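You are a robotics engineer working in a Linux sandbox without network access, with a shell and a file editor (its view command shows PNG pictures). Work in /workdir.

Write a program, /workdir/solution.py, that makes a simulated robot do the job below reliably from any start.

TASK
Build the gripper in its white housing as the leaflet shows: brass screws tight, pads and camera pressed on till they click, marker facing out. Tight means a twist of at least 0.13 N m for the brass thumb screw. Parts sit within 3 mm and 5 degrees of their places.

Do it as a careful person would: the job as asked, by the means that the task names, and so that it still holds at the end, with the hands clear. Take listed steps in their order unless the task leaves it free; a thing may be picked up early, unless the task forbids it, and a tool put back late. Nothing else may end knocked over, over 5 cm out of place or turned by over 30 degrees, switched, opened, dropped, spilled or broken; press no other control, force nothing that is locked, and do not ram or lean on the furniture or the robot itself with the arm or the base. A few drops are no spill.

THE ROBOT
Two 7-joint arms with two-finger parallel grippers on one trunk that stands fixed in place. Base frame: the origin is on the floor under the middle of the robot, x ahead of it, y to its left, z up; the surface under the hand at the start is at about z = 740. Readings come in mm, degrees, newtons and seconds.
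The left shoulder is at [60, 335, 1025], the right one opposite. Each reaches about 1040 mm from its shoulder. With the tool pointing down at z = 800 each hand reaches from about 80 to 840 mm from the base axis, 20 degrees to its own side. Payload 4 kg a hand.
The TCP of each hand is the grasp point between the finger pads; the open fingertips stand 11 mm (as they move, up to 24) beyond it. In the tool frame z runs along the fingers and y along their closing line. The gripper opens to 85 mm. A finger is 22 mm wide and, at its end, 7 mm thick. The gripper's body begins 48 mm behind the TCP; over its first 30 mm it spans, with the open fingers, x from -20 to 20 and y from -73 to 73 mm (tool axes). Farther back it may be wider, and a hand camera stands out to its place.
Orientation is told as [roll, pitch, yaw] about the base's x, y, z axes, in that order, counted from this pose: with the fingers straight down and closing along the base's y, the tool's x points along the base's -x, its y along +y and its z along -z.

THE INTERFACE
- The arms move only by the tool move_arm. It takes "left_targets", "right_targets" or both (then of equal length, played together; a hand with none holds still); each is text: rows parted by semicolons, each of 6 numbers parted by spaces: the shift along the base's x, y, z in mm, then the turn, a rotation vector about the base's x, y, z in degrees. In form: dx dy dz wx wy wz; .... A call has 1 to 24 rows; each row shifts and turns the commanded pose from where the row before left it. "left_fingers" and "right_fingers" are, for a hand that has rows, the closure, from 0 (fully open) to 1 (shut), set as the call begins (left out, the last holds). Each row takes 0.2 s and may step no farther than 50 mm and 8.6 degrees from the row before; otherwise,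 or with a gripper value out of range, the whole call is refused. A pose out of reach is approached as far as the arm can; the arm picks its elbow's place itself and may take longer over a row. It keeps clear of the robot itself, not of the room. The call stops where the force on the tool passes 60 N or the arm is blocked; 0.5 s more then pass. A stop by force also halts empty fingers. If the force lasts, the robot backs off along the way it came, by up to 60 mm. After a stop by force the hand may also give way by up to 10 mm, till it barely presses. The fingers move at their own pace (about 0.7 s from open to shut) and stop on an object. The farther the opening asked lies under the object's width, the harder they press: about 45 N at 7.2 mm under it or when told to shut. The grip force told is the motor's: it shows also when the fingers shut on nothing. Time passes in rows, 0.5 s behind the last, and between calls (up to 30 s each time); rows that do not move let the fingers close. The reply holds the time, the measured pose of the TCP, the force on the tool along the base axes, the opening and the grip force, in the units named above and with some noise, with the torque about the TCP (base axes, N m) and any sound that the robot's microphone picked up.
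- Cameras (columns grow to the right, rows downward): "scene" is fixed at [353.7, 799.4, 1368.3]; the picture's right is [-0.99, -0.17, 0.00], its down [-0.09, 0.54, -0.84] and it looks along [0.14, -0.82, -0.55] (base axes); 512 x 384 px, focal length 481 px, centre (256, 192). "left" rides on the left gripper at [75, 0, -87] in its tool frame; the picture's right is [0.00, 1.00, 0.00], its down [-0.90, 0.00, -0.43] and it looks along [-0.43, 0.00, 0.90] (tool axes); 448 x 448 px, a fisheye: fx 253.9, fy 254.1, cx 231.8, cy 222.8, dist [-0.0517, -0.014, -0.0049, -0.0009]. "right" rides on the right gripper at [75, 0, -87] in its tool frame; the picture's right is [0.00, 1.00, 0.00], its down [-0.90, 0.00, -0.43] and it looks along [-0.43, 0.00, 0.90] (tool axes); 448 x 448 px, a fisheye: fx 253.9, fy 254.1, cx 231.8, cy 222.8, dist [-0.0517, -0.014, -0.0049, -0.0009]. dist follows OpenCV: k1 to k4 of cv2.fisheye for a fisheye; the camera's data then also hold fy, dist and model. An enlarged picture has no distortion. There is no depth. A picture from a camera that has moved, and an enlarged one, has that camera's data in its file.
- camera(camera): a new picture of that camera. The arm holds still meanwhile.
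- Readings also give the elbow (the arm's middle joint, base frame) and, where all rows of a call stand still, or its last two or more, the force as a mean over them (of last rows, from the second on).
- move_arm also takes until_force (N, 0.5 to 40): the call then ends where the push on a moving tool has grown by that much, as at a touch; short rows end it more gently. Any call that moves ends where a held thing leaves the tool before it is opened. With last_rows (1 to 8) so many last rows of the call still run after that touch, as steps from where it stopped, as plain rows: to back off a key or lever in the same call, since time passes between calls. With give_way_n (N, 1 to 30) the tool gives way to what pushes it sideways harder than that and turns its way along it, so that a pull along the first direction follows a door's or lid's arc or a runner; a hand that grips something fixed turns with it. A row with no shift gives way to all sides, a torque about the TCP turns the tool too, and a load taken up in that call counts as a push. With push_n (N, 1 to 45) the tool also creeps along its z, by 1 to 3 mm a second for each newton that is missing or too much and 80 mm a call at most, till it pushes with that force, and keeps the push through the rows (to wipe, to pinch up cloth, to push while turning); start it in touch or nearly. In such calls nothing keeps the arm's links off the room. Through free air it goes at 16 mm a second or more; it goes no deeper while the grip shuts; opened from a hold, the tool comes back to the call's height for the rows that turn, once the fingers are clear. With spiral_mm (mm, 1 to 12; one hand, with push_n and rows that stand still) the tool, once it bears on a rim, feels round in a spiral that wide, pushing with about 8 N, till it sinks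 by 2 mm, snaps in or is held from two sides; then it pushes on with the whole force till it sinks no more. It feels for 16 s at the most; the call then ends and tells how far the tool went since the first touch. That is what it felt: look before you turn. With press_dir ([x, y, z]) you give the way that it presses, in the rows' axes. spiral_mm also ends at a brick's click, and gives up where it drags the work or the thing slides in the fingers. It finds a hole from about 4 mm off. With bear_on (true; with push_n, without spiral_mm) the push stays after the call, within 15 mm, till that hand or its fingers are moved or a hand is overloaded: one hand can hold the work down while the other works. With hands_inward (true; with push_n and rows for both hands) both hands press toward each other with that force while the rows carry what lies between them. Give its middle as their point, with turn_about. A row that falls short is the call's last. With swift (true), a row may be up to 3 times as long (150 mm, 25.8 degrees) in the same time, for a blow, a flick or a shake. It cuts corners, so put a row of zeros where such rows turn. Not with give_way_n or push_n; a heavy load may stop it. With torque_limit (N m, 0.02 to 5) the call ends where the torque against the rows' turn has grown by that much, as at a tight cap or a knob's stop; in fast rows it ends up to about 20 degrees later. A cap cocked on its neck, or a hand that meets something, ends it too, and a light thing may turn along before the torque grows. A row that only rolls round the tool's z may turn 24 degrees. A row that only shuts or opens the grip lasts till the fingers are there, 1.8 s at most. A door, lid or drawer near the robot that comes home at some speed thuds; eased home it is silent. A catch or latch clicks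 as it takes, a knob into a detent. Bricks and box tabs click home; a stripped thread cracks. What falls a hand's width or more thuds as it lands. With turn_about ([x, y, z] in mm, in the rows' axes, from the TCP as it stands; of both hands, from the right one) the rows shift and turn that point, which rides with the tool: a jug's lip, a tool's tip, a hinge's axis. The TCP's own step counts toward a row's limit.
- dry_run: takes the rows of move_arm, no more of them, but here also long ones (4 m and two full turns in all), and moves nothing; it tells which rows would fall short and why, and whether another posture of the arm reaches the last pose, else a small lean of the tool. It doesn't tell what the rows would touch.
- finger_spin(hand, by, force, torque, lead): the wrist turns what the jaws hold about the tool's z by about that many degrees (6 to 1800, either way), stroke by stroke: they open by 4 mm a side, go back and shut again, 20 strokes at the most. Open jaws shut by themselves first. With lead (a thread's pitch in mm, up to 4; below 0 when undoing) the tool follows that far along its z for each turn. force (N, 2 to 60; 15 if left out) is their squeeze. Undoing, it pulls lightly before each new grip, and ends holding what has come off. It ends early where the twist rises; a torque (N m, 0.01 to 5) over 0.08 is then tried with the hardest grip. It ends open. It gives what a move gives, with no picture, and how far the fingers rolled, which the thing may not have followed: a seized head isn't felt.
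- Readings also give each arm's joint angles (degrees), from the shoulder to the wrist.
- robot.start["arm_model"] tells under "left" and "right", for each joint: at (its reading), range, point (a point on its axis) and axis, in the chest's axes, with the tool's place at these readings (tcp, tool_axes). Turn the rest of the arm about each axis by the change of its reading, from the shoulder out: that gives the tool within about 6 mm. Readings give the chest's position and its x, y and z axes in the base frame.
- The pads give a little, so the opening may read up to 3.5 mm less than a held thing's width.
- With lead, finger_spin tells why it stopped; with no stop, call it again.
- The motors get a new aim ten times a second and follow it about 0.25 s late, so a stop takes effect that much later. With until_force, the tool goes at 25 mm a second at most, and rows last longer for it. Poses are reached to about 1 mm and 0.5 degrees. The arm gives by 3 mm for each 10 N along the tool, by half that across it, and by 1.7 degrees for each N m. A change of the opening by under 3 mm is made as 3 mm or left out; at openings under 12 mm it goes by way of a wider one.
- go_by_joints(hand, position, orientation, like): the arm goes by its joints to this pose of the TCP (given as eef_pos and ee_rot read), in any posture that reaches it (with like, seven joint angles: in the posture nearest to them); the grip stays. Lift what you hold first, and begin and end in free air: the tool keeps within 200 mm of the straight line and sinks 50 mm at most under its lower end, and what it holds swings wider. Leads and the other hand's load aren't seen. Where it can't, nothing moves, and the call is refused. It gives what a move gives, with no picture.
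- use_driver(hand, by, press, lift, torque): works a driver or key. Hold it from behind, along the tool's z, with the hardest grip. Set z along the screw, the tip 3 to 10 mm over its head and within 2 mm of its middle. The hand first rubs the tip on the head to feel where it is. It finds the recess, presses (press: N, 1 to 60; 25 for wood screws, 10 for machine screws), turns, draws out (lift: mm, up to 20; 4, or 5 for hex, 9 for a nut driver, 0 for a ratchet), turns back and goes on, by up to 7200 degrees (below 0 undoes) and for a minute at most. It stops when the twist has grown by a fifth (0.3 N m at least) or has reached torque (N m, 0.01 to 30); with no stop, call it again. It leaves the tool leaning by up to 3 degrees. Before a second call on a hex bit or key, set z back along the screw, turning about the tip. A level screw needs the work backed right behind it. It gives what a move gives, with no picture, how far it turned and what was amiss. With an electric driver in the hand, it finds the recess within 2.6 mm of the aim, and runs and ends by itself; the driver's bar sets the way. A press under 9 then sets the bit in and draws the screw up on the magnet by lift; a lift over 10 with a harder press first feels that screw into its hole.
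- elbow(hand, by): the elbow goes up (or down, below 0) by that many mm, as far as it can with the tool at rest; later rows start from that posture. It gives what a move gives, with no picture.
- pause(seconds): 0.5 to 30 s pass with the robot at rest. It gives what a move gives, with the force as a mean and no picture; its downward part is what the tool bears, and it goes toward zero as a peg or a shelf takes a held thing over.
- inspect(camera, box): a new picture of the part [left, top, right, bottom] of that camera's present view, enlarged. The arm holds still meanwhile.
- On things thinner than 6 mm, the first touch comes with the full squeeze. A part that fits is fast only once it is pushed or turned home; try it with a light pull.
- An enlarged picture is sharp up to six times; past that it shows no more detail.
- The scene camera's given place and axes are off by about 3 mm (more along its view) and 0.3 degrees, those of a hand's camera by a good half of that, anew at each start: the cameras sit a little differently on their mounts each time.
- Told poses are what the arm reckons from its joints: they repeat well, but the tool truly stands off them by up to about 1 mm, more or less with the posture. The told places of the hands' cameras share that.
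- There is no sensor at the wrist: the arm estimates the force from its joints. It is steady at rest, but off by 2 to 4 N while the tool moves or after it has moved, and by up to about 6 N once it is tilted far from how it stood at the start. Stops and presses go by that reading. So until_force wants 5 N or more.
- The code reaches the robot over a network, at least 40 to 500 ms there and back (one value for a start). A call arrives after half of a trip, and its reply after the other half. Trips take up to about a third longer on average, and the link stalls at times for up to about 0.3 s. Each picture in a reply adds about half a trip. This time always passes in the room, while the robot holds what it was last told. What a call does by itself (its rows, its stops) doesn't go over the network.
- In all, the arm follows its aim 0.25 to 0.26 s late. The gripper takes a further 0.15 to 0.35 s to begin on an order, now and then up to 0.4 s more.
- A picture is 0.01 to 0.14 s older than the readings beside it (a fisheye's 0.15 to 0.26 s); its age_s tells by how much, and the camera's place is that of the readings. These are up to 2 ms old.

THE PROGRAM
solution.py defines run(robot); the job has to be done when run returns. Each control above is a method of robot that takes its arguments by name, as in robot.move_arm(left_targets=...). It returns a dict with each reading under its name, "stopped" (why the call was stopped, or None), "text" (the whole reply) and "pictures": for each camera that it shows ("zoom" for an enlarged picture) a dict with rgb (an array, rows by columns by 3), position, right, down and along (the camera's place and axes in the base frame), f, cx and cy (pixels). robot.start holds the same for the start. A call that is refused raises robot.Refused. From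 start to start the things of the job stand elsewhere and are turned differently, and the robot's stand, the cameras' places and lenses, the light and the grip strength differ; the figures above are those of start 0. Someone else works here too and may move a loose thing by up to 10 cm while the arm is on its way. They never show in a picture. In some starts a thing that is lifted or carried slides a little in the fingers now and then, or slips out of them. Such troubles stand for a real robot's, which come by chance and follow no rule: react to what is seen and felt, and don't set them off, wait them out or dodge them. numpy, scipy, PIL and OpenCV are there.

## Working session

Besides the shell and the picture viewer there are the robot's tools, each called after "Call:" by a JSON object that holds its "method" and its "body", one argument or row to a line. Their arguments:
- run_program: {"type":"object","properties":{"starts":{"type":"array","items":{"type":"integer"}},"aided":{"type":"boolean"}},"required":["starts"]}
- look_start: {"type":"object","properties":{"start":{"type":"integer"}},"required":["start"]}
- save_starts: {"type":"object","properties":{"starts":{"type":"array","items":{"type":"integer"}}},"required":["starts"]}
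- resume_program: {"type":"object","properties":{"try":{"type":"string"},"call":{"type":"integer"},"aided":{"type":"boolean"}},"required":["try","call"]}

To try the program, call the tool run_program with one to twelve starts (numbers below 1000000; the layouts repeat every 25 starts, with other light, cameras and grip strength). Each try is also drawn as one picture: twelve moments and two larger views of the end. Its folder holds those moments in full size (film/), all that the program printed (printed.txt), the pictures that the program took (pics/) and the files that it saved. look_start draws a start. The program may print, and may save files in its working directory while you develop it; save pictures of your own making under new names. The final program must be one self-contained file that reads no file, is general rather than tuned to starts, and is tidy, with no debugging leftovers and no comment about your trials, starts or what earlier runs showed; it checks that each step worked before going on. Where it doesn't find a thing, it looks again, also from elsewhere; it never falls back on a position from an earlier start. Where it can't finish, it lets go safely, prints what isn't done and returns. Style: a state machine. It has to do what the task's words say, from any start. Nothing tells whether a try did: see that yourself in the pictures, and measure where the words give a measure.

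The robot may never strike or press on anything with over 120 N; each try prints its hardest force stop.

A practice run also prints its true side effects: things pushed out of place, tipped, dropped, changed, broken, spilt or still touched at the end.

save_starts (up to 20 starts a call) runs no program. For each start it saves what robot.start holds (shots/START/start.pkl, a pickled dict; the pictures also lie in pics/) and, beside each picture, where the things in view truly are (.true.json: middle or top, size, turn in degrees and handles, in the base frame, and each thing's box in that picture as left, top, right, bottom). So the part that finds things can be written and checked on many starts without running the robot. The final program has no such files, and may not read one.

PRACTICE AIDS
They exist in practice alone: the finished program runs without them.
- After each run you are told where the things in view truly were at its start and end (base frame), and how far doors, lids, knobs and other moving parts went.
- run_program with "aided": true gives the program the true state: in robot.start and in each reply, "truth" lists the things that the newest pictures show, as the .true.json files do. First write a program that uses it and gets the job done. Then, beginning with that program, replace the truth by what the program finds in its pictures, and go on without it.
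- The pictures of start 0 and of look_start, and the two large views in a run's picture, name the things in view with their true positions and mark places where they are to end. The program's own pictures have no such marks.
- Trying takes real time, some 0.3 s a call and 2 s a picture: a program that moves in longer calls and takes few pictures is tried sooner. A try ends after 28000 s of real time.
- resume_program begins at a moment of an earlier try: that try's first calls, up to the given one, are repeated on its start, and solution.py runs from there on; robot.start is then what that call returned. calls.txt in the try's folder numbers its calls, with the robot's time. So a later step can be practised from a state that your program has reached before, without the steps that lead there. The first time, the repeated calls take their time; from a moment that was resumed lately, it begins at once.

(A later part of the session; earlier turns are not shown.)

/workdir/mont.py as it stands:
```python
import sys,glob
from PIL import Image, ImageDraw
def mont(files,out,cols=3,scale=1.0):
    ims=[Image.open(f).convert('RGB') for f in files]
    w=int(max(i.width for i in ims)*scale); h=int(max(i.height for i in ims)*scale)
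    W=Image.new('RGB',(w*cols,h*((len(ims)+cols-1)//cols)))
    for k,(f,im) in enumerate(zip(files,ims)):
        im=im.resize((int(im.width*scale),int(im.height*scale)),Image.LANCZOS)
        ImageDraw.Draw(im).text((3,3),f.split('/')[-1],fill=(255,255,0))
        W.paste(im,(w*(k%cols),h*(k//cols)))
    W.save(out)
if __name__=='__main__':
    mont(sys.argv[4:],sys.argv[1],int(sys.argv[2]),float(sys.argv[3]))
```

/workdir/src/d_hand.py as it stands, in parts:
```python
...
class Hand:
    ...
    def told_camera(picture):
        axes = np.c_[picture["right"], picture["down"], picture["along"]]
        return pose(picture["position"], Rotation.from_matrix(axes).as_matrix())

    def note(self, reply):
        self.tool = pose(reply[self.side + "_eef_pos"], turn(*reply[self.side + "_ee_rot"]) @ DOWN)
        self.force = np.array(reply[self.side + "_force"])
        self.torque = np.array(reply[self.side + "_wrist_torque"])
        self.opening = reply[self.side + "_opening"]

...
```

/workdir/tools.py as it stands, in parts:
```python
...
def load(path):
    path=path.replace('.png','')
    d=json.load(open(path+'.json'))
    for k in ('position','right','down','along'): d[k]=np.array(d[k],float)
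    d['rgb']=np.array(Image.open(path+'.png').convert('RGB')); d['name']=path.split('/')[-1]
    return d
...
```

Call:
{"method": "run_program", "body": {
  "starts": [0,1,2,3,4,5,6,7,8,9,10,11]
}}

```text
start 0: the program ran to its end; ended at 52 s after 43 calls; force stops 0; side effects: none; picture: runs/010_start0/film.png
truly, at the start (base frame, mm): gripper motor middle [714.0, 12.0, 764.0], turned -60.0 degrees; brass pinion middle [494.0, 233.0, 750.0], turned -41.0 degrees; toothed jaw middle [624.0, 140.0, 773.0], turned -140.0 degrees; toothed jaw middle [375.0, 55.0, 773.0], turned 6.0 degrees; gripper cover middle [699.0, -199.0, 754.0], turned -88.0 degrees; marker plate middle [510.0, 63.0, 774.0], turned -101.0 degrees; finger pad middle [424.0, -153.0, 751.0], turned 45.0 degrees; finger pad middle [693.0, -52.0, 751.0], turned -46.0 degrees; brass thumb screw middle [472.0, -20.0, 753.0], turned 54.0 degrees; brass thumb screw middle [633.0, 70.0, 753.0], turned -56.0 degrees; wrist camera middle [526.0, 306.0, 753.0], turned -108.0 degrees; cover screw holder middle [585.0, -200.0, 747.0], turned -90.0 degrees; marker plate holder middle [510.0, 63.0, 747.0], turned -101.0 degrees; cover rest middle [699.0, -199.0, 746.0], turned -88.0 degrees; white home button middle [505.0, 355.0, 747.0], turned -90.0 degrees; marker tile middle [575.0, 385.0, 747.0], turned -78.0 degrees
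truly, at the end (base frame, mm): gripper motor middle [714.0, 12.0, 764.0], turned -60.0 degrees; brass pinion middle [494.0, 233.0, 750.0], turned -41.0 degrees; toothed jaw middle [624.0, 140.0, 773.0], turned -140.0 degrees; toothed jaw middle [375.0, 55.0, 773.0], turned 6.0 degrees; gripper cover middle [699.0, -199.0, 754.0], turned -88.0 degrees; marker plate middle [510.0, 63.0, 774.0], turned -101.0 degrees; finger pad middle [424.0, -153.0, 751.0], turned 45.0 degrees; finger pad middle [693.0, -52.0, 751.0], turned -46.0 degrees; brass thumb screw middle [472.0, -20.0, 753.0], turned 54.0 degrees; brass thumb screw middle [633.0, 70.0, 753.0], turned -56.0 degrees; wrist camera middle [526.0, 306.0, 753.0], turned -108.0 degrees; black ring light middle [469.0, -487.0, 747.0], turned -90.0 degrees; blue camera body middle [367.0, -610.0, 761.0], turned -80.0 degrees; green run button middle [505.0, 475.0, 747.0], turned -90.0 degrees; black grip button middle [505.0, 415.0, 747.0], turned -90.0 degrees; white home button middle [505.0, 355.0, 747.0], turned -90.0 degrees
   [1] go_by_joints {'hand': 'left', 'position': [380.0, 470.0, 1060.0], 'orientation': [0, 0, 90], 'like': [-23, 6, 0, 97, 0, 76, 114]} [379.6, 470.5, 1060.0] [-1.9, 0.3, 1.6] 85.1 
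   [2] go_by_joints {'hand': 'right', 'position': [380.0, -470.0, 1060.0], 'orientation': [0, 0, -90], 'like': [-23, 6, 0, 97, 0, 76, 114]} [380.1, -470.3, 1060.1] [0.4, 1.0, -0.4] 85.1 
  (5) housing 1.01 0.93 0.92 [611.71 -20.75 817.7 ] -0.08 (np.float32(-0.19499207), np.float32(-0.15850782))
real 57 s, cpu 2 s

start 1: the program ran to its end; ended at 62 s after 43 calls; force stops 0; side effects: none; picture: runs/010_start1/film.png
truly, at the start (base frame, mm): gripper motor middle [727.0, 273.0, 764.0], turned -151.0 degrees; brass pinion middle [651.0, 142.0, 750.0], turned 107.0 degrees; toothed jaw middle [399.0, 140.0, 773.0], turned -71.0 degrees; toothed jaw middle [544.0, 213.0, 773.0], turned 101.0 degrees; gripper cover middle [686.0, -131.0, 754.0], turned -104.0 degrees; marker plate middle [473.0, 147.0, 774.0], turned -100.0 degrees; finger pad middle [702.0, 125.0, 751.0], turned -40.0 degrees; finger pad middle [430.0, 38.0, 751.0], turned 18.0 degrees; brass thumb screw middle [535.0, -24.0, 753.0], turned 145.0 degrees; brass thumb screw middle [787.0, -253.0, 753.0], turned -177.0 degrees; wrist camera middle [329.0, 161.0, 753.0], turned 140.0 degrees; cover screw holder middle [585.0, -150.0, 747.0], turned -90.0 degrees; white home button middle [505.0, 405.0, 747.0], turned -90.0 degrees; marker tile middle [575.0, 435.0, 747.0], turned -78.0 degrees; black grip button middle [505.0, 465.0, 747.0], turned -90.0 degrees; cover rest middle [686.0, -131.0, 746.0], turned -104.0 degrees
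truly, at the end (base frame, mm): gripper motor middle [727.0, 273.0, 764.0], turned -151.0 degrees; brass pinion middle [651.0, 142.0, 750.0], turned 107.0 degrees; toothed jaw middle [399.0, 140.0, 773.0], turned -71.0 degrees; toothed jaw middle [544.0, 213.0, 773.0], turned 101.0 degrees; gripper cover middle [686.0, -131.0, 754.0], turned -104.0 degrees; marker plate middle [473.0, 147.0, 774.0], turned -100.0 degrees; finger pad middle [702.0, 125.0, 751.0], turned -40.0 degrees; finger pad middle [430.0, 38.0, 751.0], turned 18.0 degrees; brass thumb screw middle [535.0, -24.0, 753.0], turned 145.0 degrees; brass thumb screw middle [787.0, -253.0, 753.0], turned -177.0 degrees; wrist camera middle [329.0, 161.0, 753.0], turned 140.0 degrees; blue camera body middle [367.0, -560.0, 761.0], turned -80.0 degrees; black ring light middle [470.0, -437.0, 747.0], turned -90.0 degrees; black grip button middle [505.0, 465.0, 747.0], turned -90.0 degrees; green run button middle [505.0, 525.0, 747.0], turned -90.0 degrees; white home button middle [505.0, 405.0, 747.0], turned -90.0 degrees
   [1] go_by_joints {'hand': 'left', 'position': [380.0, 470.0, 1060.0], 'orientation': [0, 0, 90], 'like': [-23, 6, 0, 97, 0, 76, 114]} [380.0, 470.4, 1060.6] [-0.3, -0.8, -0.4] 85.1 
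   [2] go_by_joints {'hand': 'right', 'position': [380.0, -470.0, 1060.0], 'orientation': [0, 0, -90], 'like': [-23, 6, 0, 97, 0, 76, 114]} [379.8, -470.2, 1060.3] [-1.6, -1.9, -0.8] 85.1 
  (5) housing 1.0 0.89 0.9 [614.63  31.14 816.01] -0.04 (np.float32(-0.19307351), np.float32(-0.18526411))
real 47 s, cpu 2 s

start 2: the program ran to its end; ended at 66 s after 43 calls; force stops 0; side effects: none; picture: runs/010_start2/film.png
truly, at the start (base frame, mm): gripper motor middle [527.0, 137.0, 764.0], turned -32.0 degrees; brass pinion middle [381.0, 38.0, 750.0], turned -151.0 degrees; toothed jaw middle [682.0, 143.0, 773.0], turned -162.0 degrees; toothed jaw middle [733.0, -92.0, 773.0], turned -74.0 degrees; gripper cover middle [705.0, -236.0, 754.0], turned -93.0 degrees; marker plate middle [504.0, 70.0, 774.0], turned -101.0 degrees; finger pad middle [499.0, -125.0, 751.0], turned 85.0 degrees; finger pad middle [542.0, -290.0, 751.0], turned 17.0 degrees; brass thumb screw middle [511.0, -58.0, 753.0], turned 169.0 degrees; brass thumb screw middle [714.0, 50.0, 753.0], turned -41.0 degrees; wrist camera middle [532.0, -2.0, 753.0], turned 60.0 degrees; cover screw holder middle [585.0, -200.0, 747.0], turned -90.0 degrees; marker plate holder middle [504.0, 70.0, 747.0], turned -101.0 degrees; cover rest middle [705.0, -236.0, 746.0], turned -93.0 degrees; white home button middle [505.0, 355.0, 747.0], turned -90.0 degrees; black ring light middle [469.0, -487.0, 747.0], turned -90.0 degrees
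truly, at the end (base frame, mm): gripper motor middle [527.0, 137.0, 764.0], turned -32.0 degrees; brass pinion middle [381.0, 38.0, 750.0], turned -151.0 degrees; toothed jaw middle [682.0, 143.0, 773.0], turned -162.0 degrees; toothed jaw middle [733.0, -92.0, 773.0], turned -74.0 degrees; gripper cover middle [705.0, -236.0, 754.0], turned -93.0 degrees; marker plate middle [504.0, 70.0, 774.0], turned -101.0 degrees; finger pad middle [499.0, -125.0, 751.0], turned 85.0 degrees; finger pad middle [542.0, -290.0, 751.0], turned 17.0 degrees; brass thumb screw middle [511.0, -58.0, 753.0], turned 169.0 degrees; brass thumb screw middle [714.0, 50.0, 753.0], turned -41.0 degrees; wrist camera middle [532.0, -2.0, 753.0], turned 60.0 degrees; black ring light middle [469.0, -487.0, 747.0], turned -90.0 degrees; blue camera body middle [367.0, -610.0, 761.0], turned -80.0 degrees; green run button middle [505.0, 475.0, 747.0], turned -90.0 degrees; black grip button middle [505.0, 415.0, 747.0], turned -90.0 degrees; white home button middle [505.0, 355.0, 747.0], turned -90.0 degrees
   [1] go_by_joints {'hand': 'left', 'position': [380.0, 470.0, 1060.0], 'orientation': [0, 0, 90], 'like': [-23, 6, 0, 97, 0, 76, 114]} [380.1, 470.4, 1060.1] [1.1, -0.6, -1.7] 85.1 
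   [2] go_by_joints {'hand': 'right', 'position': [380.0, -470.0, 1060.0], 'orientation': [0, 0, -90], 'like': [-23, 6, 0, 97, 0, 76, 114]} [379.5, -470.3, 1060.0] [-0.1, 1.4, -0.4] 85.1 
  (5) housing 1.01 0.93 0.89 [614.63 -19.04 816.39] 0.06 (np.float32(-0.19936132), np.float32(-0.16610813))
real 60 s, cpu 2 s

start 3: the program ran to its end; ended at 55 s after 43 calls; force stops 0; side effects: none; picture: runs/010_start3/film.png
truly, at the start (base frame, mm): gripper motor middle [562.0, 122.0, 764.0], turned -36.0 degrees; brass pinion middle [736.0, 61.0, 750.0], turned 138.0 degrees; toothed jaw middle [631.0, 135.0, 773.0], turned -168.0 degrees; toothed jaw middle [718.0, -20.0, 773.0], turned 72.0 degrees; gripper cover middle [691.0, -190.0, 754.0], turned -71.0 degrees; marker plate middle [479.0, 132.0, 774.0], turned -89.0 degrees; finger pad middle [391.0, -199.0, 751.0], turned 44.0 degrees; finger pad middle [541.0, -175.0, 751.0], turned -81.0 degrees; brass thumb screw middle [551.0, 220.0, 753.0], turned -83.0 degrees; brass thumb screw middle [526.0, 4.0, 753.0], turned -112.0 degrees; wrist camera middle [735.0, 146.0, 753.0], turned -136.0 degrees; marker plate holder middle [479.0, 132.0, 747.0], turned -89.0 degrees; cover screw holder middle [585.0, -150.0, 747.0], turned -90.0 degrees; white home button middle [505.0, 405.0, 747.0], turned -90.0 degrees; cover rest middle [691.0, -190.0, 746.0], turned -71.0 degrees; black grip button middle [505.0, 465.0, 747.0], turned -90.0 degrees
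truly, at the end (base frame, mm): gripper motor middle [562.0, 122.0, 764.0], turned -36.0 degrees; brass pinion middle [736.0, 61.0, 750.0], turned 138.0 degrees; toothed jaw middle [631.0, 135.0, 773.0], turned -168.0 degrees; toothed jaw middle [718.0, -20.0, 773.0], turned 72.0 degrees; gripper cover middle [691.0, -190.0, 754.0], turned -71.0 degrees; marker plate middle [479.0, 132.0, 774.0], turned -89.0 degrees; finger pad middle [391.0, -199.0, 751.0], turned 44.0 degrees; finger pad middle [541.0, -175.0, 751.0], turned -81.0 degrees; brass thumb screw middle [551.0, 220.0, 753.0], turned -83.0 degrees; brass thumb screw middle [526.0, 4.0, 753.0], turned -112.0 degrees; wrist camera middle [735.0, 146.0, 753.0], turned -136.0 degrees; blue camera body middle [367.0, -560.0, 761.0], turned -80.0 degrees; black ring light middle [469.0, -437.0, 747.0], turned -90.0 degrees; black grip button middle [505.0, 465.0, 747.0], turned -90.0 degrees; green run button middle [505.0, 525.0, 747.0], turned -90.0 degrees; white home button middle [505.0, 405.0, 747.0], turned -90.0 degrees
   [1] go_by_joints {'hand': 'left', 'position': [380.0, 470.0, 1060.0], 'orientation': [0, 0, 90], 'like': [-23, 6, 0, 97, 0, 76, 114]} [379.8, 470.5, 1060.5] [-0.9, -2.0, -2.0] 85.2 
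   [2] go_by_joints {'hand': 'right', 'position': [380.0, -470.0, 1060.0], 'orientation': [0, 0, -90], 'like': [-23, 6, 0, 97, 0, 76, 114]} [379.7, -470.5, 1059.4] [1.2, 0.9, -0.5] 85.2 
  (5) housing 1.02 0.91 0.92 [615.09  31.7  819.07] -0.08 (np.float32(-0.19822645), np.float32(-0.18407917))
real 56 s, cpu 2 s

start 4: the program ran to its end; ended at 65 s after 43 calls; force stops 0; side effects: none; picture: runs/010_start4/film.png
truly, at the start (base frame, mm): gripper motor middle [513.0, -242.0, 764.0], turned 85.0 degrees; brass pinion middle [586.0, 17.0, 750.0], turned 7.0 degrees; toothed jaw middle [612.0, 150.0, 773.0], turned -2.0 degrees; toothed jaw middle [462.0, 63.0, 773.0], turned -37.0 degrees; gripper cover middle [741.0, -296.0, 754.0], turned -96.0 degrees; marker plate middle [489.0, -158.0, 774.0], turned -57.0 degrees; finger pad middle [395.0, -182.0, 751.0], turned -147.0 degrees; finger pad middle [573.0, -158.0, 751.0], turned -9.0 degrees; brass thumb screw middle [770.0, -117.0, 753.0], turned 131.0 degrees; brass thumb screw middle [465.0, -328.0, 753.0], turned 115.0 degrees; wrist camera middle [726.0, 143.0, 753.0], turned 65.0 degrees; white home button middle [555.0, 255.0, 747.0], turned -90.0 degrees; marker plate holder middle [489.0, -158.0, 747.0], turned -57.0 degrees; cover screw holder middle [635.0, -300.0, 747.0], turned -90.0 degrees; black grip button middle [555.0, 315.0, 747.0], turned -90.0 degrees; marker tile middle [625.0, 285.0, 747.0], turned -78.0 degrees
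truly, at the end (base frame, mm): gripper motor middle [513.0, -242.0, 764.0], turned 85.0 degrees; brass pinion middle [586.0, 17.0, 750.0], turned 7.0 degrees; toothed jaw middle [612.0, 150.0, 773.0], turned -2.0 degrees; toothed jaw middle [462.0, 63.0, 773.0], turned -37.0 degrees; gripper cover middle [741.0, -296.0, 754.0], turned -96.0 degrees; marker plate middle [489.0, -158.0, 774.0], turned -57.0 degrees; finger pad middle [395.0, -182.0, 751.0], turned -147.0 degrees; finger pad middle [573.0, -158.0, 751.0], turned -9.0 degrees; brass thumb screw middle [770.0, -117.0, 753.0], turned 131.0 degrees; brass thumb screw middle [465.0, -328.0, 753.0], turned 115.0 degrees; wrist camera middle [726.0, 143.0, 753.0], turned 65.0 degrees; black ring light middle [520.0, -587.0, 747.0], turned -90.0 degrees; green run button middle [555.0, 375.0, 747.0], turned -90.0 degrees; blue camera body middle [417.0, -710.0, 761.0], turned -80.0 degrees; black grip button middle [555.0, 315.0, 747.0], turned -90.0 degrees; red stop mushroom middle [625.0, 365.0, 754.0], turned -90.0 degrees
   [1] go_by_joints {'hand': 'left', 'position': [380.0, 470.0, 1060.0], 'orientation': [0, 0, 90], 'like': [-23, 6, 0, 97, 0, 76, 114]} [380.3, 470.3, 1059.8] [1.0, 0.6, 1.4] 85.0 
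   [2] go_by_joints {'hand': 'right', 'position': [380.0, -470.0, 1060.0], 'orientation': [0, 0, -90], 'like': [-23, 6, 0, 97, 0, 76, 114]} [379.8, -470.1, 1059.8] [0.9, -0.2, -2.1] 85.0 
  (5) housing 1.02 0.92 0.94 [ 664.79 -118.88  818.9 ] 0.22 (np.float32(-0.2300229), np.float32(-0.13086939))
real 51 s, cpu 2 s

start 5: the program ran to its end; ended at 51 s after 43 calls; force stops 0; side effects: none; picture: runs/010_start5/film.png
truly, at the start (base frame, mm): gripper motor middle [739.0, 111.0, 764.0], turned -4.0 degrees; brass pinion middle [524.0, 20.0, 750.0], turned -39.0 degrees; toothed jaw middle [725.0, 343.0, 773.0], turned -73.0 degrees; toothed jaw middle [422.0, 342.0, 773.0], turned 73.0 degrees; gripper cover middle [684.0, -79.0, 754.0], turned -97.0 degrees; marker plate middle [443.0, 99.0, 774.0], turned -73.0 degrees; finger pad middle [549.0, 278.0, 751.0], turned 128.0 degrees; finger pad middle [395.0, 2.0, 751.0], turned 81.0 degrees; brass thumb screw middle [402.0, -99.0, 753.0], turned -136.0 degrees; brass thumb screw middle [724.0, 48.0, 753.0], turned 23.0 degrees; wrist camera middle [676.0, 219.0, 753.0], turned 138.0 degrees; marker plate holder middle [443.0, 99.0, 747.0], turned -73.0 degrees; white home button middle [505.0, 505.0, 747.0], turned -90.0 degrees; cover screw holder middle [585.0, -50.0, 747.0], turned -90.0 degrees; black ring light middle [469.0, -337.0, 747.0], turned -90.0 degrees; marker tile middle [575.0, 535.0, 747.0], turned -78.0 degrees
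truly, at the end (base frame, mm): gripper motor middle [739.0, 111.0, 764.0], turned -4.0 degrees; brass pinion middle [524.0, 20.0, 750.0], turned -39.0 degrees; toothed jaw middle [725.0, 343.0, 773.0], turned -73.0 degrees; toothed jaw middle [422.0, 342.0, 773.0], turned 73.0 degrees; gripper cover middle [684.0, -79.0, 754.0], turned -97.0 degrees; marker plate middle [443.0, 99.0, 774.0], turned -73.0 degrees; finger pad middle [549.0, 278.0, 751.0], turned 128.0 degrees; finger pad middle [395.0, 2.0, 751.0], turned 81.0 degrees; brass thumb screw middle [402.0, -99.0, 753.0], turned -136.0 degrees; brass thumb screw middle [724.0, 48.0, 753.0], turned 23.0 degrees; wrist camera middle [676.0, 219.0, 753.0], turned 138.0 degrees; blue camera body middle [367.0, -460.0, 761.0], turned -80.0 degrees; camera lens middle [365.0, -533.0, 758.0], turned -90.0 degrees; white home button middle [505.0, 505.0, 747.0], turned -90.0 degrees; red lens filter middle [365.0, -600.0, 746.0], turned -90.0 degrees; black grip button middle [505.0, 565.0, 747.0], turned -90.0 degrees
   [1] go_by_joints {'hand': 'left', 'position': [380.0, 470.0, 1060.0], 'orientation': [0, 0, 90], 'like': [-23, 6, 0, 97, 0, 76, 114]} [379.7, 470.5, 1060.0] [-0.1, 0.7, -0.8] 85.2 
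   [2] go_by_joints {'hand': 'right', 'position': [380.0, -470.0, 1060.0], 'orientation': [0, 0, -90], 'like': [-23, 6, 0, 97, 0, 76, 114]} [379.6, -469.7, 1060.6] [1.0, -0.2, -0.1] 85.2 
  (5) housing 1.05 0.93 0.92 [615.95 133.26 817.26] 0.1 (np.float32(-0.16635609), np.float32(-0.1991961))
real 43 s, cpu 2 s

start 6: the program ran to its end; ended at 55 s after 43 calls; force stops 0; side effects: none; picture: runs/010_start6/film.png
truly, at the start (base frame, mm): gripper motor middle [468.0, -121.0, 764.0], turned 50.0 degrees; brass pinion middle [505.0, -33.0, 750.0], turned 96.0 degrees; toothed jaw middle [393.0, 62.0, 773.0], turned -85.0 degrees; toothed jaw middle [712.0, 152.0, 773.0], turned -120.0 degrees; gripper cover middle [679.0, -165.0, 754.0], turned -95.0 degrees; marker plate middle [504.0, 80.0, 774.0], turned -81.0 degrees; finger pad middle [624.0, 131.0, 751.0], turned 142.0 degrees; finger pad middle [475.0, -235.0, 751.0], turned 22.0 degrees; brass thumb screw middle [757.0, -48.0, 753.0], turned 74.0 degrees; brass thumb screw middle [749.0, -200.0, 753.0], turned 104.0 degrees; wrist camera middle [697.0, 242.0, 753.0], turned 112.0 degrees; marker plate holder middle [504.0, 80.0, 747.0], turned -81.0 degrees; white home button middle [505.0, 405.0, 747.0], turned -90.0 degrees; marker tile middle [575.0, 435.0, 747.0], turned -78.0 degrees; black grip button middle [505.0, 465.0, 747.0], turned -90.0 degrees; cover screw holder middle [585.0, -150.0, 747.0], turned -90.0 degrees
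truly, at the end (base frame, mm): gripper motor middle [468.0, -121.0, 764.0], turned 50.0 degrees; brass pinion middle [505.0, -33.0, 750.0], turned 96.0 degrees; toothed jaw middle [393.0, 62.0, 773.0], turned -85.0 degrees; toothed jaw middle [712.0, 152.0, 773.0], turned -120.0 degrees; gripper cover middle [679.0, -165.0, 754.0], turned -95.0 degrees; marker plate middle [504.0, 80.0, 774.0], turned -81.0 degrees; finger pad middle [624.0, 131.0, 751.0], turned 142.0 degrees; finger pad middle [475.0, -235.0, 751.0], turned 22.0 degrees; brass thumb screw middle [757.0, -48.0, 753.0], turned 74.0 degrees; brass thumb screw middle [749.0, -200.0, 753.0], turned 104.0 degrees; wrist camera middle [697.0, 242.0, 753.0], turned 112.0 degrees; blue camera body middle [367.0, -560.0, 761.0], turned -80.0 degrees; black ring light middle [470.0, -437.0, 747.0], turned -90.0 degrees; black grip button middle [505.0, 465.0, 747.0], turned -90.0 degrees; green run button middle [505.0, 525.0, 747.0], turned -90.0 degrees; white home button middle [505.0, 405.0, 747.0], turned -90.0 degrees
   [1] go_by_joints {'hand': 'left', 'position': [380.0, 470.0, 1060.0], 'orientation': [0, 0, 90], 'like': [-23, 6, 0, 97, 0, 76, 114]} [380.0, 469.5, 1060.5] [0.7, -1.0, -0.9] 85.0 
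   [2] go_by_joints {'hand': 'right', 'position': [380.0, -470.0, 1060.0], 'orientation': [0, 0, -90], 'like': [-23, 6, 0, 97, 0, 76, 114]} [379.8, -470.3, 1060.0] [0.9, 0.8, 0.1] 85.0 
  (5) housing 0.89 0.92 0.61 [613.94  28.49 814.58] 0.13 (np.float32(-0.18736601), np.float32(-0.18364906))
real 56 s, cpu 2 s

start 7: the program ran to its end; ended at 60 s after 43 calls; force stops 0; side effects: none; picture: runs/010_start7/film.png
truly, at the start (base frame, mm): gripper motor middle [691.0, 102.0, 764.0], turned 80.0 degrees; brass pinion middle [708.0, -61.0, 750.0], turned 146.0 degrees; toothed jaw middle [559.0, 191.0, 773.0], turned 171.0 degrees; toothed jaw middle [479.0, 161.0, 773.0], turned 106.0 degrees; gripper cover middle [679.0, -194.0, 754.0], turned -83.0 degrees; marker plate middle [535.0, 4.0, 774.0], turned -93.0 degrees; finger pad middle [462.0, -26.0, 751.0], turned 65.0 degrees; finger pad middle [388.0, -66.0, 751.0], turned 65.0 degrees; brass thumb screw middle [480.0, -275.0, 753.0], turned 178.0 degrees; brass thumb screw middle [415.0, -272.0, 753.0], turned -13.0 degrees; wrist camera middle [673.0, 194.0, 753.0], turned 69.0 degrees; cover screw holder middle [585.0, -200.0, 747.0], turned -90.0 degrees; white home button middle [505.0, 355.0, 747.0], turned -90.0 degrees; cover rest middle [679.0, -194.0, 746.0], turned -83.0 degrees; marker tile middle [575.0, 385.0, 747.0], turned -78.0 degrees; black grip button middle [505.0, 415.0, 747.0], turned -90.0 degrees
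truly, at the end (base frame, mm): gripper motor middle [691.0, 102.0, 764.0], turned 80.0 degrees; brass pinion middle [708.0, -61.0, 750.0], turned 146.0 degrees; toothed jaw middle [559.0, 191.0, 773.0], turned 171.0 degrees; toothed jaw middle [479.0, 161.0, 773.0], turned 106.0 degrees; gripper cover middle [679.0, -194.0, 754.0], turned -83.0 degrees; marker plate middle [535.0, 4.0, 774.0], turned -93.0 degrees; finger pad middle [462.0, -26.0, 751.0], turned 65.0 degrees; finger pad middle [388.0, -66.0, 751.0], turned 65.0 degrees; brass thumb screw middle [480.0, -275.0, 753.0], turned 178.0 degrees; brass thumb screw middle [415.0, -272.0, 753.0], turned -13.0 degrees; wrist camera middle [673.0, 194.0, 753.0], turned 69.0 degrees; black ring light middle [470.0, -487.0, 747.0], turned -90.0 degrees; blue camera body middle [367.0, -610.0, 761.0], turned -80.0 degrees; green run button middle [505.0, 475.0, 747.0], turned -90.0 degrees; black grip button middle [505.0, 415.0, 747.0], turned -90.0 degrees; white home button middle [505.0, 355.0, 747.0], turned -90.0 degrees
   [1] go_by_joints {'hand': 'left', 'position': [380.0, 470.0, 1060.0], 'orientation': [0, 0, 90], 'like': [-23, 6, 0, 97, 0, 76, 114]} [380.1, 470.1, 1060.0] [0.8, 0.8, -0.3] 85.3 
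   [2] go_by_joints {'hand': 'right', 'position': [380.0, -470.0, 1060.0], 'orientation': [0, 0, -90], 'like': [-23, 6, 0, 97, 0, 76, 114]} [380.2, -470.6, 1060.0] [0.1, 1.0, -0.2] 85.3 
  (5) housing 1.02 0.91 0.9 [618.25 -18.56 820.91] -0.19 (np.float32(-0.18519402), np.float32(-0.1631856))
real 50 s, cpu 2 s

start 8: the program ran to its end; ended at 63 s after 43 calls; force stops 0; side effects: none; picture: runs/010_start8/film.png
truly, at the start (base frame, mm): gripper motor middle [512.0, -69.0, 764.0], turned 86.0 degrees; brass pinion middle [527.0, 13.0, 750.0], turned 54.0 degrees; toothed jaw middle [818.0, 323.0, 773.0], turned 134.0 degrees; toothed jaw middle [368.0, 182.0, 773.0], turned -146.0 degrees; gripper cover middle [687.0, -166.0, 754.0], turned -88.0 degrees; marker plate middle [493.0, 122.0, 774.0], turned -97.0 degrees; finger pad middle [706.0, 1.0, 751.0], turned -158.0 degrees; finger pad middle [465.0, -23.0, 751.0], turned 129.0 degrees; brass thumb screw middle [569.0, 137.0, 753.0], turned 67.0 degrees; brass thumb screw middle [495.0, -189.0, 753.0], turned -70.0 degrees; wrist camera middle [597.0, 227.0, 753.0], turned -71.0 degrees; white home button middle [505.0, 405.0, 747.0], turned -90.0 degrees; black grip button middle [505.0, 465.0, 747.0], turned -90.0 degrees; marker tile middle [575.0, 435.0, 747.0], turned -78.0 degrees; marker plate holder middle [493.0, 122.0, 747.0], turned -97.0 degrees; cover screw holder middle [585.0, -150.0, 747.0], turned -90.0 degrees
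truly, at the end (base frame, mm): gripper motor middle [512.0, -69.0, 764.0], turned 86.0 degrees; brass pinion middle [527.0, 13.0, 750.0], turned 54.0 degrees; toothed jaw middle [818.0, 323.0, 773.0], turned 134.0 degrees; toothed jaw middle [368.0, 182.0, 773.0], turned -146.0 degrees; gripper cover middle [687.0, -166.0, 754.0], turned -88.0 degrees; marker plate middle [493.0, 122.0, 774.0], turned -97.0 degrees; finger pad middle [706.0, 1.0, 751.0], turned -158.0 degrees; finger pad middle [465.0, -23.0, 751.0], turned 129.0 degrees; brass thumb screw middle [569.0, 137.0, 753.0], turned 67.0 degrees; brass thumb screw middle [495.0, -189.0, 753.0], turned -70.0 degrees; wrist camera middle [597.0, 227.0, 753.0], turned -71.0 degrees; blue camera body middle [367.0, -560.0, 761.0], turned -80.0 degrees; black ring light middle [469.0, -437.0, 747.0], turned -90.0 degrees; black grip button middle [505.0, 465.0, 747.0], turned -90.0 degrees; green run button middle [505.0, 525.0, 747.0], turned -90.0 degrees; white home button middle [505.0, 405.0, 747.0], turned -90.0 degrees
   [1] go_by_joints {'hand': 'left', 'position': [380.0, 470.0, 1060.0], 'orientation': [0, 0, 90], 'like': [-23, 6, 0, 97, 0, 76, 114]} [380.1, 470.4, 1059.5] [1.5, -0.3, 0.0] 85.2 
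   [2] go_by_joints {'hand': 'right', 'position': [380.0, -470.0, 1060.0], 'orientation': [0, 0, -90], 'like': [-23, 6, 0, 97, 0, 76, 114]} [379.6, -469.8, 1059.8] [0.0, 0.8, 1.6] 85.2 
  (5) housing 0.95 0.92 0.74 [614.43  31.75 817.47] -0.07 (np.float32(-0.22386646), np.float32(-0.12936378))
real 51 s, cpu 2 s

start 9: the program ran to its end; ended at 63 s after 43 calls; force stops 0; side effects: none; picture: runs/010_start9/film.png
truly, at the start (base frame, mm): gripper motor middle [699.0, 105.0, 764.0], turned 179.0 degrees; brass pinion middle [632.0, 89.0, 750.0], turned 91.0 degrees; toothed jaw middle [556.0, 178.0, 773.0], turned 49.0 degrees; toothed jaw middle [489.0, 267.0, 773.0], turned -63.0 degrees; gripper cover middle [689.0, -241.0, 754.0], turned -109.0 degrees; marker plate middle [466.0, 79.0, 774.0], turned -71.0 degrees; finger pad middle [399.0, -12.0, 751.0], turned 28.0 degrees; finger pad middle [521.0, -2.0, 751.0], turned 22.0 degrees; brass thumb screw middle [536.0, -310.0, 753.0], turned -63.0 degrees; brass thumb screw middle [512.0, -179.0, 753.0], turned -37.0 degrees; wrist camera middle [726.0, 2.0, 753.0], turned 140.0 degrees; cover screw holder middle [585.0, -200.0, 747.0], turned -90.0 degrees; white home button middle [505.0, 355.0, 747.0], turned -90.0 degrees; marker plate holder middle [466.0, 79.0, 747.0], turned -71.0 degrees; marker tile middle [575.0, 385.0, 747.0], turned -78.0 degrees; black grip button middle [505.0, 415.0, 747.0], turned -90.0 degrees
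truly, at the end (base frame, mm): gripper motor middle [699.0, 105.0, 764.0], turned 179.0 degrees; brass pinion middle [632.0, 89.0, 750.0], turned 91.0 degrees; toothed jaw middle [556.0, 178.0, 773.0], turned 49.0 degrees; toothed jaw middle [489.0, 267.0, 773.0], turned -63.0 degrees; gripper cover middle [689.0, -241.0, 754.0], turned -109.0 degrees; marker plate middle [466.0, 79.0, 774.0], turned -71.0 degrees; finger pad middle [399.0, -12.0, 751.0], turned 28.0 degrees; finger pad middle [521.0, -2.0, 751.0], turned 22.0 degrees; brass thumb screw middle [536.0, -310.0, 753.0], turned -63.0 degrees; brass thumb screw middle [512.0, -179.0, 753.0], turned -37.0 degrees; black ring light middle [470.0, -487.0, 747.0], turned -90.0 degrees; blue camera body middle [367.0, -610.0, 761.0], turned -80.0 degrees; green run button middle [505.0, 475.0, 747.0], turned -90.0 degrees; black grip button middle [505.0, 415.0, 747.0], turned -90.0 degrees; white home button middle [505.0, 355.0, 747.0], turned -90.0 degrees; red stop mushroom middle [575.0, 465.0, 754.0], turned -90.0 degrees
   [1] go_by_joints {'hand': 'left', 'position': [380.0, 470.0, 1060.0], 'orientation': [0, 0, 90], 'like': [-23, 6, 0, 97, 0, 76, 114]} [379.8, 470.9, 1060.1] [0.4, 0.1, 0.3] 85.1 
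   [2] go_by_joints {'hand': 'right', 'position': [380.0, -470.0, 1060.0], 'orientation': [0, 0, -90], 'like': [-23, 6, 0, 97, 0, 76, 114]} [380.2, -470.3, 1059.8] [0.5, 0.4, -0.1] 85.1 
  (5) housing 1.0 0.93 0.86 [614.88 -19.75 815.14] -0.16 (np.float32(-0.17601442), np.float32(-0.16985846))
real 48 s, cpu 2 s

start 10: the program ran to its end; ended at 59 s after 43 calls; force stops 0; side effects: none; picture: runs/010_start10/film.png
truly, at the start (base frame, mm): gripper motor middle [766.0, 213.0, 764.0], turned -119.0 degrees; brass pinion middle [638.0, 228.0, 750.0], turned 48.0 degrees; toothed jaw middle [422.0, 97.0, 773.0], turned -144.0 degrees; toothed jaw middle [452.0, -42.0, 773.0], turned -63.0 degrees; gripper cover middle [685.0, -235.0, 754.0], turned -93.0 degrees; marker plate middle [556.0, 107.0, 774.0], turned -91.0 degrees; finger pad middle [541.0, -91.0, 751.0], turned -12.0 degrees; finger pad middle [519.0, 11.0, 751.0], turned 137.0 degrees; brass thumb screw middle [518.0, -257.0, 753.0], turned 179.0 degrees; brass thumb screw middle [494.0, -196.0, 753.0], turned 66.0 degrees; wrist camera middle [638.0, 107.0, 753.0], turned -1.0 degrees; cover screw holder middle [585.0, -200.0, 747.0], turned -90.0 degrees; white home button middle [505.0, 355.0, 747.0], turned -90.0 degrees; marker plate holder middle [556.0, 107.0, 747.0], turned -91.0 degrees; marker tile middle [575.0, 385.0, 747.0], turned -78.0 degrees; black grip button middle [505.0, 415.0, 747.0], turned -90.0 degrees
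truly, at the end (base frame, mm): gripper motor middle [766.0, 213.0, 764.0], turned -119.0 degrees; brass pinion middle [638.0, 228.0, 750.0], turned 48.0 degrees; toothed jaw middle [422.0, 97.0, 773.0], turned -144.0 degrees; toothed jaw middle [452.0, -42.0, 773.0], turned -63.0 degrees; gripper cover middle [685.0, -235.0, 754.0], turned -93.0 degrees; marker plate middle [556.0, 107.0, 774.0], turned -91.0 degrees; finger pad middle [541.0, -91.0, 751.0], turned -12.0 degrees; finger pad middle [519.0, 11.0, 751.0], turned 137.0 degrees; brass thumb screw middle [518.0, -257.0, 753.0], turned 179.0 degrees; brass thumb screw middle [494.0, -196.0, 753.0], turned 66.0 degrees; wrist camera middle [638.0, 107.0, 753.0], turned -1.0 degrees; black ring light middle [470.0, -487.0, 747.0], turned -90.0 degrees; blue camera body middle [367.0, -610.0, 761.0], turned -80.0 degrees; green run button middle [505.0, 475.0, 747.0], turned -90.0 degrees; black grip button middle [505.0, 415.0, 747.0], turned -90.0 degrees; white home button middle [505.0, 355.0, 747.0], turned -90.0 degrees
   [1] go_by_joints {'hand': 'left', 'position': [380.0, 470.0, 1060.0], 'orientation': [0, 0, 90], 'like': [-23, 6, 0, 97, 0, 76, 114]} [379.8, 469.7, 1060.5] [-1.4, -0.1, -2.0] 85.2 
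   [2] go_by_joints {'hand': 'right', 'position': [380.0, -470.0, 1060.0], 'orientation': [0, 0, -90], 'like': [-23, 6, 0, 97, 0, 76, 114]} [379.4, -470.0, 1059.7] [-0.1, 1.0, 0.0] 85.2 
  (5) housing 1.01 0.93 0.91 [614.56 -20.6  814.75] -0.05 (np.float32(-0.2674098), np.float32(-0.1499381))
real 46 s, cpu 2 s

start 11: the program ran to its end; ended at 64 s after 43 calls; force stops 0; side effects: none; picture: runs/010_start11/film.png
truly, at the start (base frame, mm): gripper motor middle [705.0, 191.0, 764.0], turned -99.0 degrees; brass pinion middle [408.0, 181.0, 750.0], turned 6.0 degrees; toothed jaw middle [611.0, 132.0, 773.0], turned -129.0 degrees; toothed jaw middle [742.0, 125.0, 773.0], turned 96.0 degrees; gripper cover middle [726.0, -140.0, 754.0], turned -95.0 degrees; marker plate middle [528.0, 12.0, 774.0], turned -109.0 degrees; finger pad middle [549.0, 160.0, 751.0], turned -151.0 degrees; finger pad middle [594.0, 39.0, 751.0], turned -127.0 degrees; brass thumb screw middle [714.0, -254.0, 753.0], turned 23.0 degrees; brass thumb screw middle [608.0, -251.0, 753.0], turned -146.0 degrees; wrist camera middle [704.0, 303.0, 753.0], turned -156.0 degrees; white home button middle [555.0, 405.0, 747.0], turned -90.0 degrees; cover screw holder middle [635.0, -150.0, 747.0], turned -90.0 degrees; marker plate holder middle [528.0, 12.0, 747.0], turned -109.0 degrees; black grip button middle [555.0, 465.0, 747.0], turned -90.0 degrees; marker tile middle [625.0, 435.0, 747.0], turned -78.0 degrees
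truly, at the end (base frame, mm): gripper motor middle [705.0, 191.0, 764.0], turned -99.0 degrees; brass pinion middle [408.0, 181.0, 750.0], turned 6.0 degrees; toothed jaw middle [611.0, 132.0, 773.0], turned -129.0 degrees; toothed jaw middle [742.0, 125.0, 773.0], turned 96.0 degrees; gripper cover middle [726.0, -140.0, 754.0], turned -95.0 degrees; marker plate middle [528.0, 12.0, 774.0], turned -109.0 degrees; finger pad middle [549.0, 160.0, 751.0], turned -151.0 degrees; finger pad middle [594.0, 39.0, 751.0], turned -127.0 degrees; brass thumb screw middle [714.0, -254.0, 753.0], turned 23.0 degrees; brass thumb screw middle [608.0, -251.0, 753.0], turned -146.0 degrees; wrist camera middle [704.0, 303.0, 753.0], turned -156.0 degrees; blue camera body middle [417.0, -560.0, 761.0], turned -80.0 degrees; black ring light middle [520.0, -437.0, 747.0], turned -90.0 degrees; camera lens middle [415.0, -633.0, 758.0], turned -90.0 degrees; black grip button middle [555.0, 465.0, 747.0], turned -90.0 degrees; green run button middle [555.0, 525.0, 747.0], turned -90.0 degrees
   [1] go_by_joints {'hand': 'left', 'position': [380.0, 470.0, 1060.0], 'orientation': [0, 0, 90], 'like': [-23, 6, 0, 97, 0, 76, 114]} [379.8, 470.0, 1059.9] [0.3, -2.0, 0.1] 85.3 
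   [2] go_by_joints {'hand': 'right', 'position': [380.0, -470.0, 1060.0], 'orientation': [0, 0, -90], 'like': [-23, 6, 0, 97, 0, 76, 114]} [380.1, -470.4, 1059.7] [1.3, 1.9, 0.7] 85.3 
  (5) housing 0.89 0.64 0.5 [ 365.42 -327.86  818.81] 0.88 None
real 51 s, cpu 2 s
```

```bash
cd /workdir && ls runs/010_start11/pics | head -8; python3 mont.py my/m1.png 4 0.62 $(for i in 11 6 8 10 4 5 0 7; do ls runs/010_start$i/pics/*zoom*.png | head -1; done)
```

```text
000_left.json
000_left.png
000_right.json
000_right.png
000_scene.json
000_scene.png
006_zoom.json
006_zoom.png
```

View /workdir/my/m1.png

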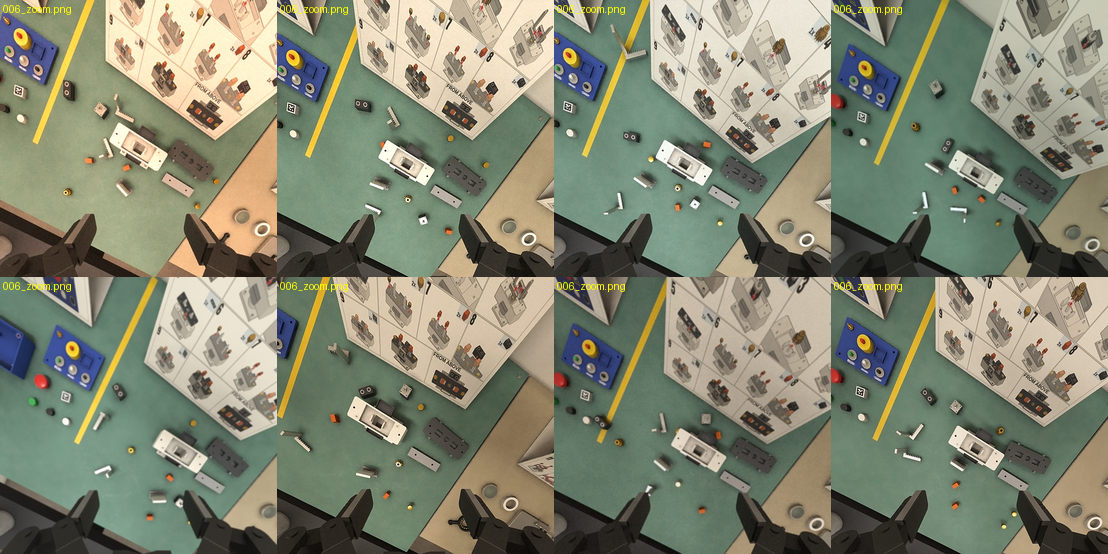

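```bash
cd /workdir && python3 mont.py my/m1.png 4 0.62 $(ls runs/010_start6/pics/*zoom*.png | tail -12); cat > off.py <<'E'
import pickle,sys,os,numpy as np
sys.path.insert(0,'/workdir')
def load_prog(*names):
    src=''.join(open(f'/workdir/src/{n}.py').read() for n in names)
    g={'D':lambda *a:None,'__name__':'__main__'}; exec(compile(src,'prog','exec'),g); return g
def rec(run): return pickle.load(open(f'/workdir/runs/{run}/rec.pkl','rb'))
class Fake:
    def __init__(s,start): s.start=start
def views(g,run,mounts=None):
    start,log=rec(run); H={h:g['Hand'](Fake(start),h) for h in('left','right')}; out=[]
    for i,(n,k,r) in enumerate(log):
        for h in H.values():
            if h.side+'_eef_pos' in r: h.note(r)
        if n=='inspect' and k['camera'] in H:
            h=H[k['camera']]; p=r['pictures']['zoom']
            tool=g['pose'](h.tool[:3,3],h.told_camera(p)[:3,:3]@h.told_mount[:3,:3].T)
            v=g['View'](p,tool,mounts[h.side] if mounts else h.mount,h.opening,h.mat_tint); h.mat_tint=v.mat_tint; v.side=h.side; v.n=i+1; out.append(v)
    return out
E
python3 - <<'E'
import sys; sys.path.insert(0,'/workdir')
from off import *
g=load_prog('a_geom','b_shapes','c_vision','d_hand')
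np.set_printoptions(precision=2,suppress=True,linewidth=170)
import cv2
for s in range(12):
    V=views(g,f'010_start{s}')
    row=[]
    for v in V[:1]+V[1::2]:
        red,blue,br=g['tints'](v.smooth[::4,::4])
        m=(red+blue<-0.1)&(blue>-0.6)&(red<0.12)
        row.append('%5.2f %5.2f %3d'%(np.median(red[m]),np.median(blue[m]),np.exp(np.median(br[m]))) if m.any() else '-')
    print(s,' | '.join(row))
E
```

```text
0 -0.19 -0.16 107 | -0.19 -0.16 112 | -0.18 -0.16  95 | -0.18 -0.16 114 | -0.21 -0.18 111 | -0.21 -0.18 101 | -0.21 -0.17 101
1 -0.19 -0.19 114 | -0.19 -0.18 126 | -0.19 -0.19  95 | -0.19 -0.18 114 | -0.22 -0.17 122 | -0.22 -0.17 106 | -0.22 -0.17 109
2 -0.20 -0.17 126 | -0.19 -0.17 122 | -0.19 -0.17 105 | -0.19 -0.16 123 | -0.22 -0.14 118 | -0.22 -0.14 121 | -0.22 -0.14 119
3 -0.19 -0.18 107 | -0.19 -0.18 116 | -0.20 -0.19  88 | -0.19 -0.18 104 | -0.21 -0.18 103 | -0.21 -0.18 109 | -0.20 -0.18 105
4 -0.23 -0.13 126 | -0.22 -0.14 119 | -0.22 -0.14 111 | -0.22 -0.13 107 | -0.21 -0.15 123 | -0.21 -0.16 118 | -0.21 -0.16 108
5 -0.16 -0.20 109 | -0.16 -0.20 114 | -0.16 -0.20 101 | -0.16 -0.20 112 | -0.16 -0.21 109 | -0.16 -0.21  96 | -0.15 -0.21 106
6 -0.19 -0.18 128 | -0.18 -0.18 140 | -0.19 -0.19 108 | -0.18 -0.18 131 | -0.23 -0.17 122 | -0.23 -0.17 106 | -0.23 -0.17 101
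7 -0.18 -0.16 115 | -0.18 -0.16 123 | -0.19 -0.16 109 | -0.18 -0.16 114 | -0.23 -0.16 117 | -0.23 -0.16 114 | -0.23 -0.16 110
8 -0.22 -0.13 134 | -0.22 -0.13 142 | -0.22 -0.14 111 | -0.22 -0.13 125 | -0.22 -0.11 134 | -0.22 -0.12 127 | -0.22 -0.12 125
9 -0.17 -0.17 119 | -0.17 -0.17 130 | -0.18 -0.17 122 | -0.17 -0.17 115 | -0.21 -0.11 118 | -0.21 -0.11 117 | -0.20 -0.11 118
10 -0.25 -0.15 112 | -0.26 -0.15 117 | -0.01 -0.14 106 | -0.26 -0.15 106 | -0.19 -0.19 133 | -0.19 -0.18 114 | -0.19 -0.18 120
11 -0.04 -0.24 150 |  0.11 -0.29 127 |  0.10 -0.40 186 | -0.04 -0.23 155 | -0.16 -0.21 168 | -0.16 -0.21 156 | -0.16 -0.23 146
```

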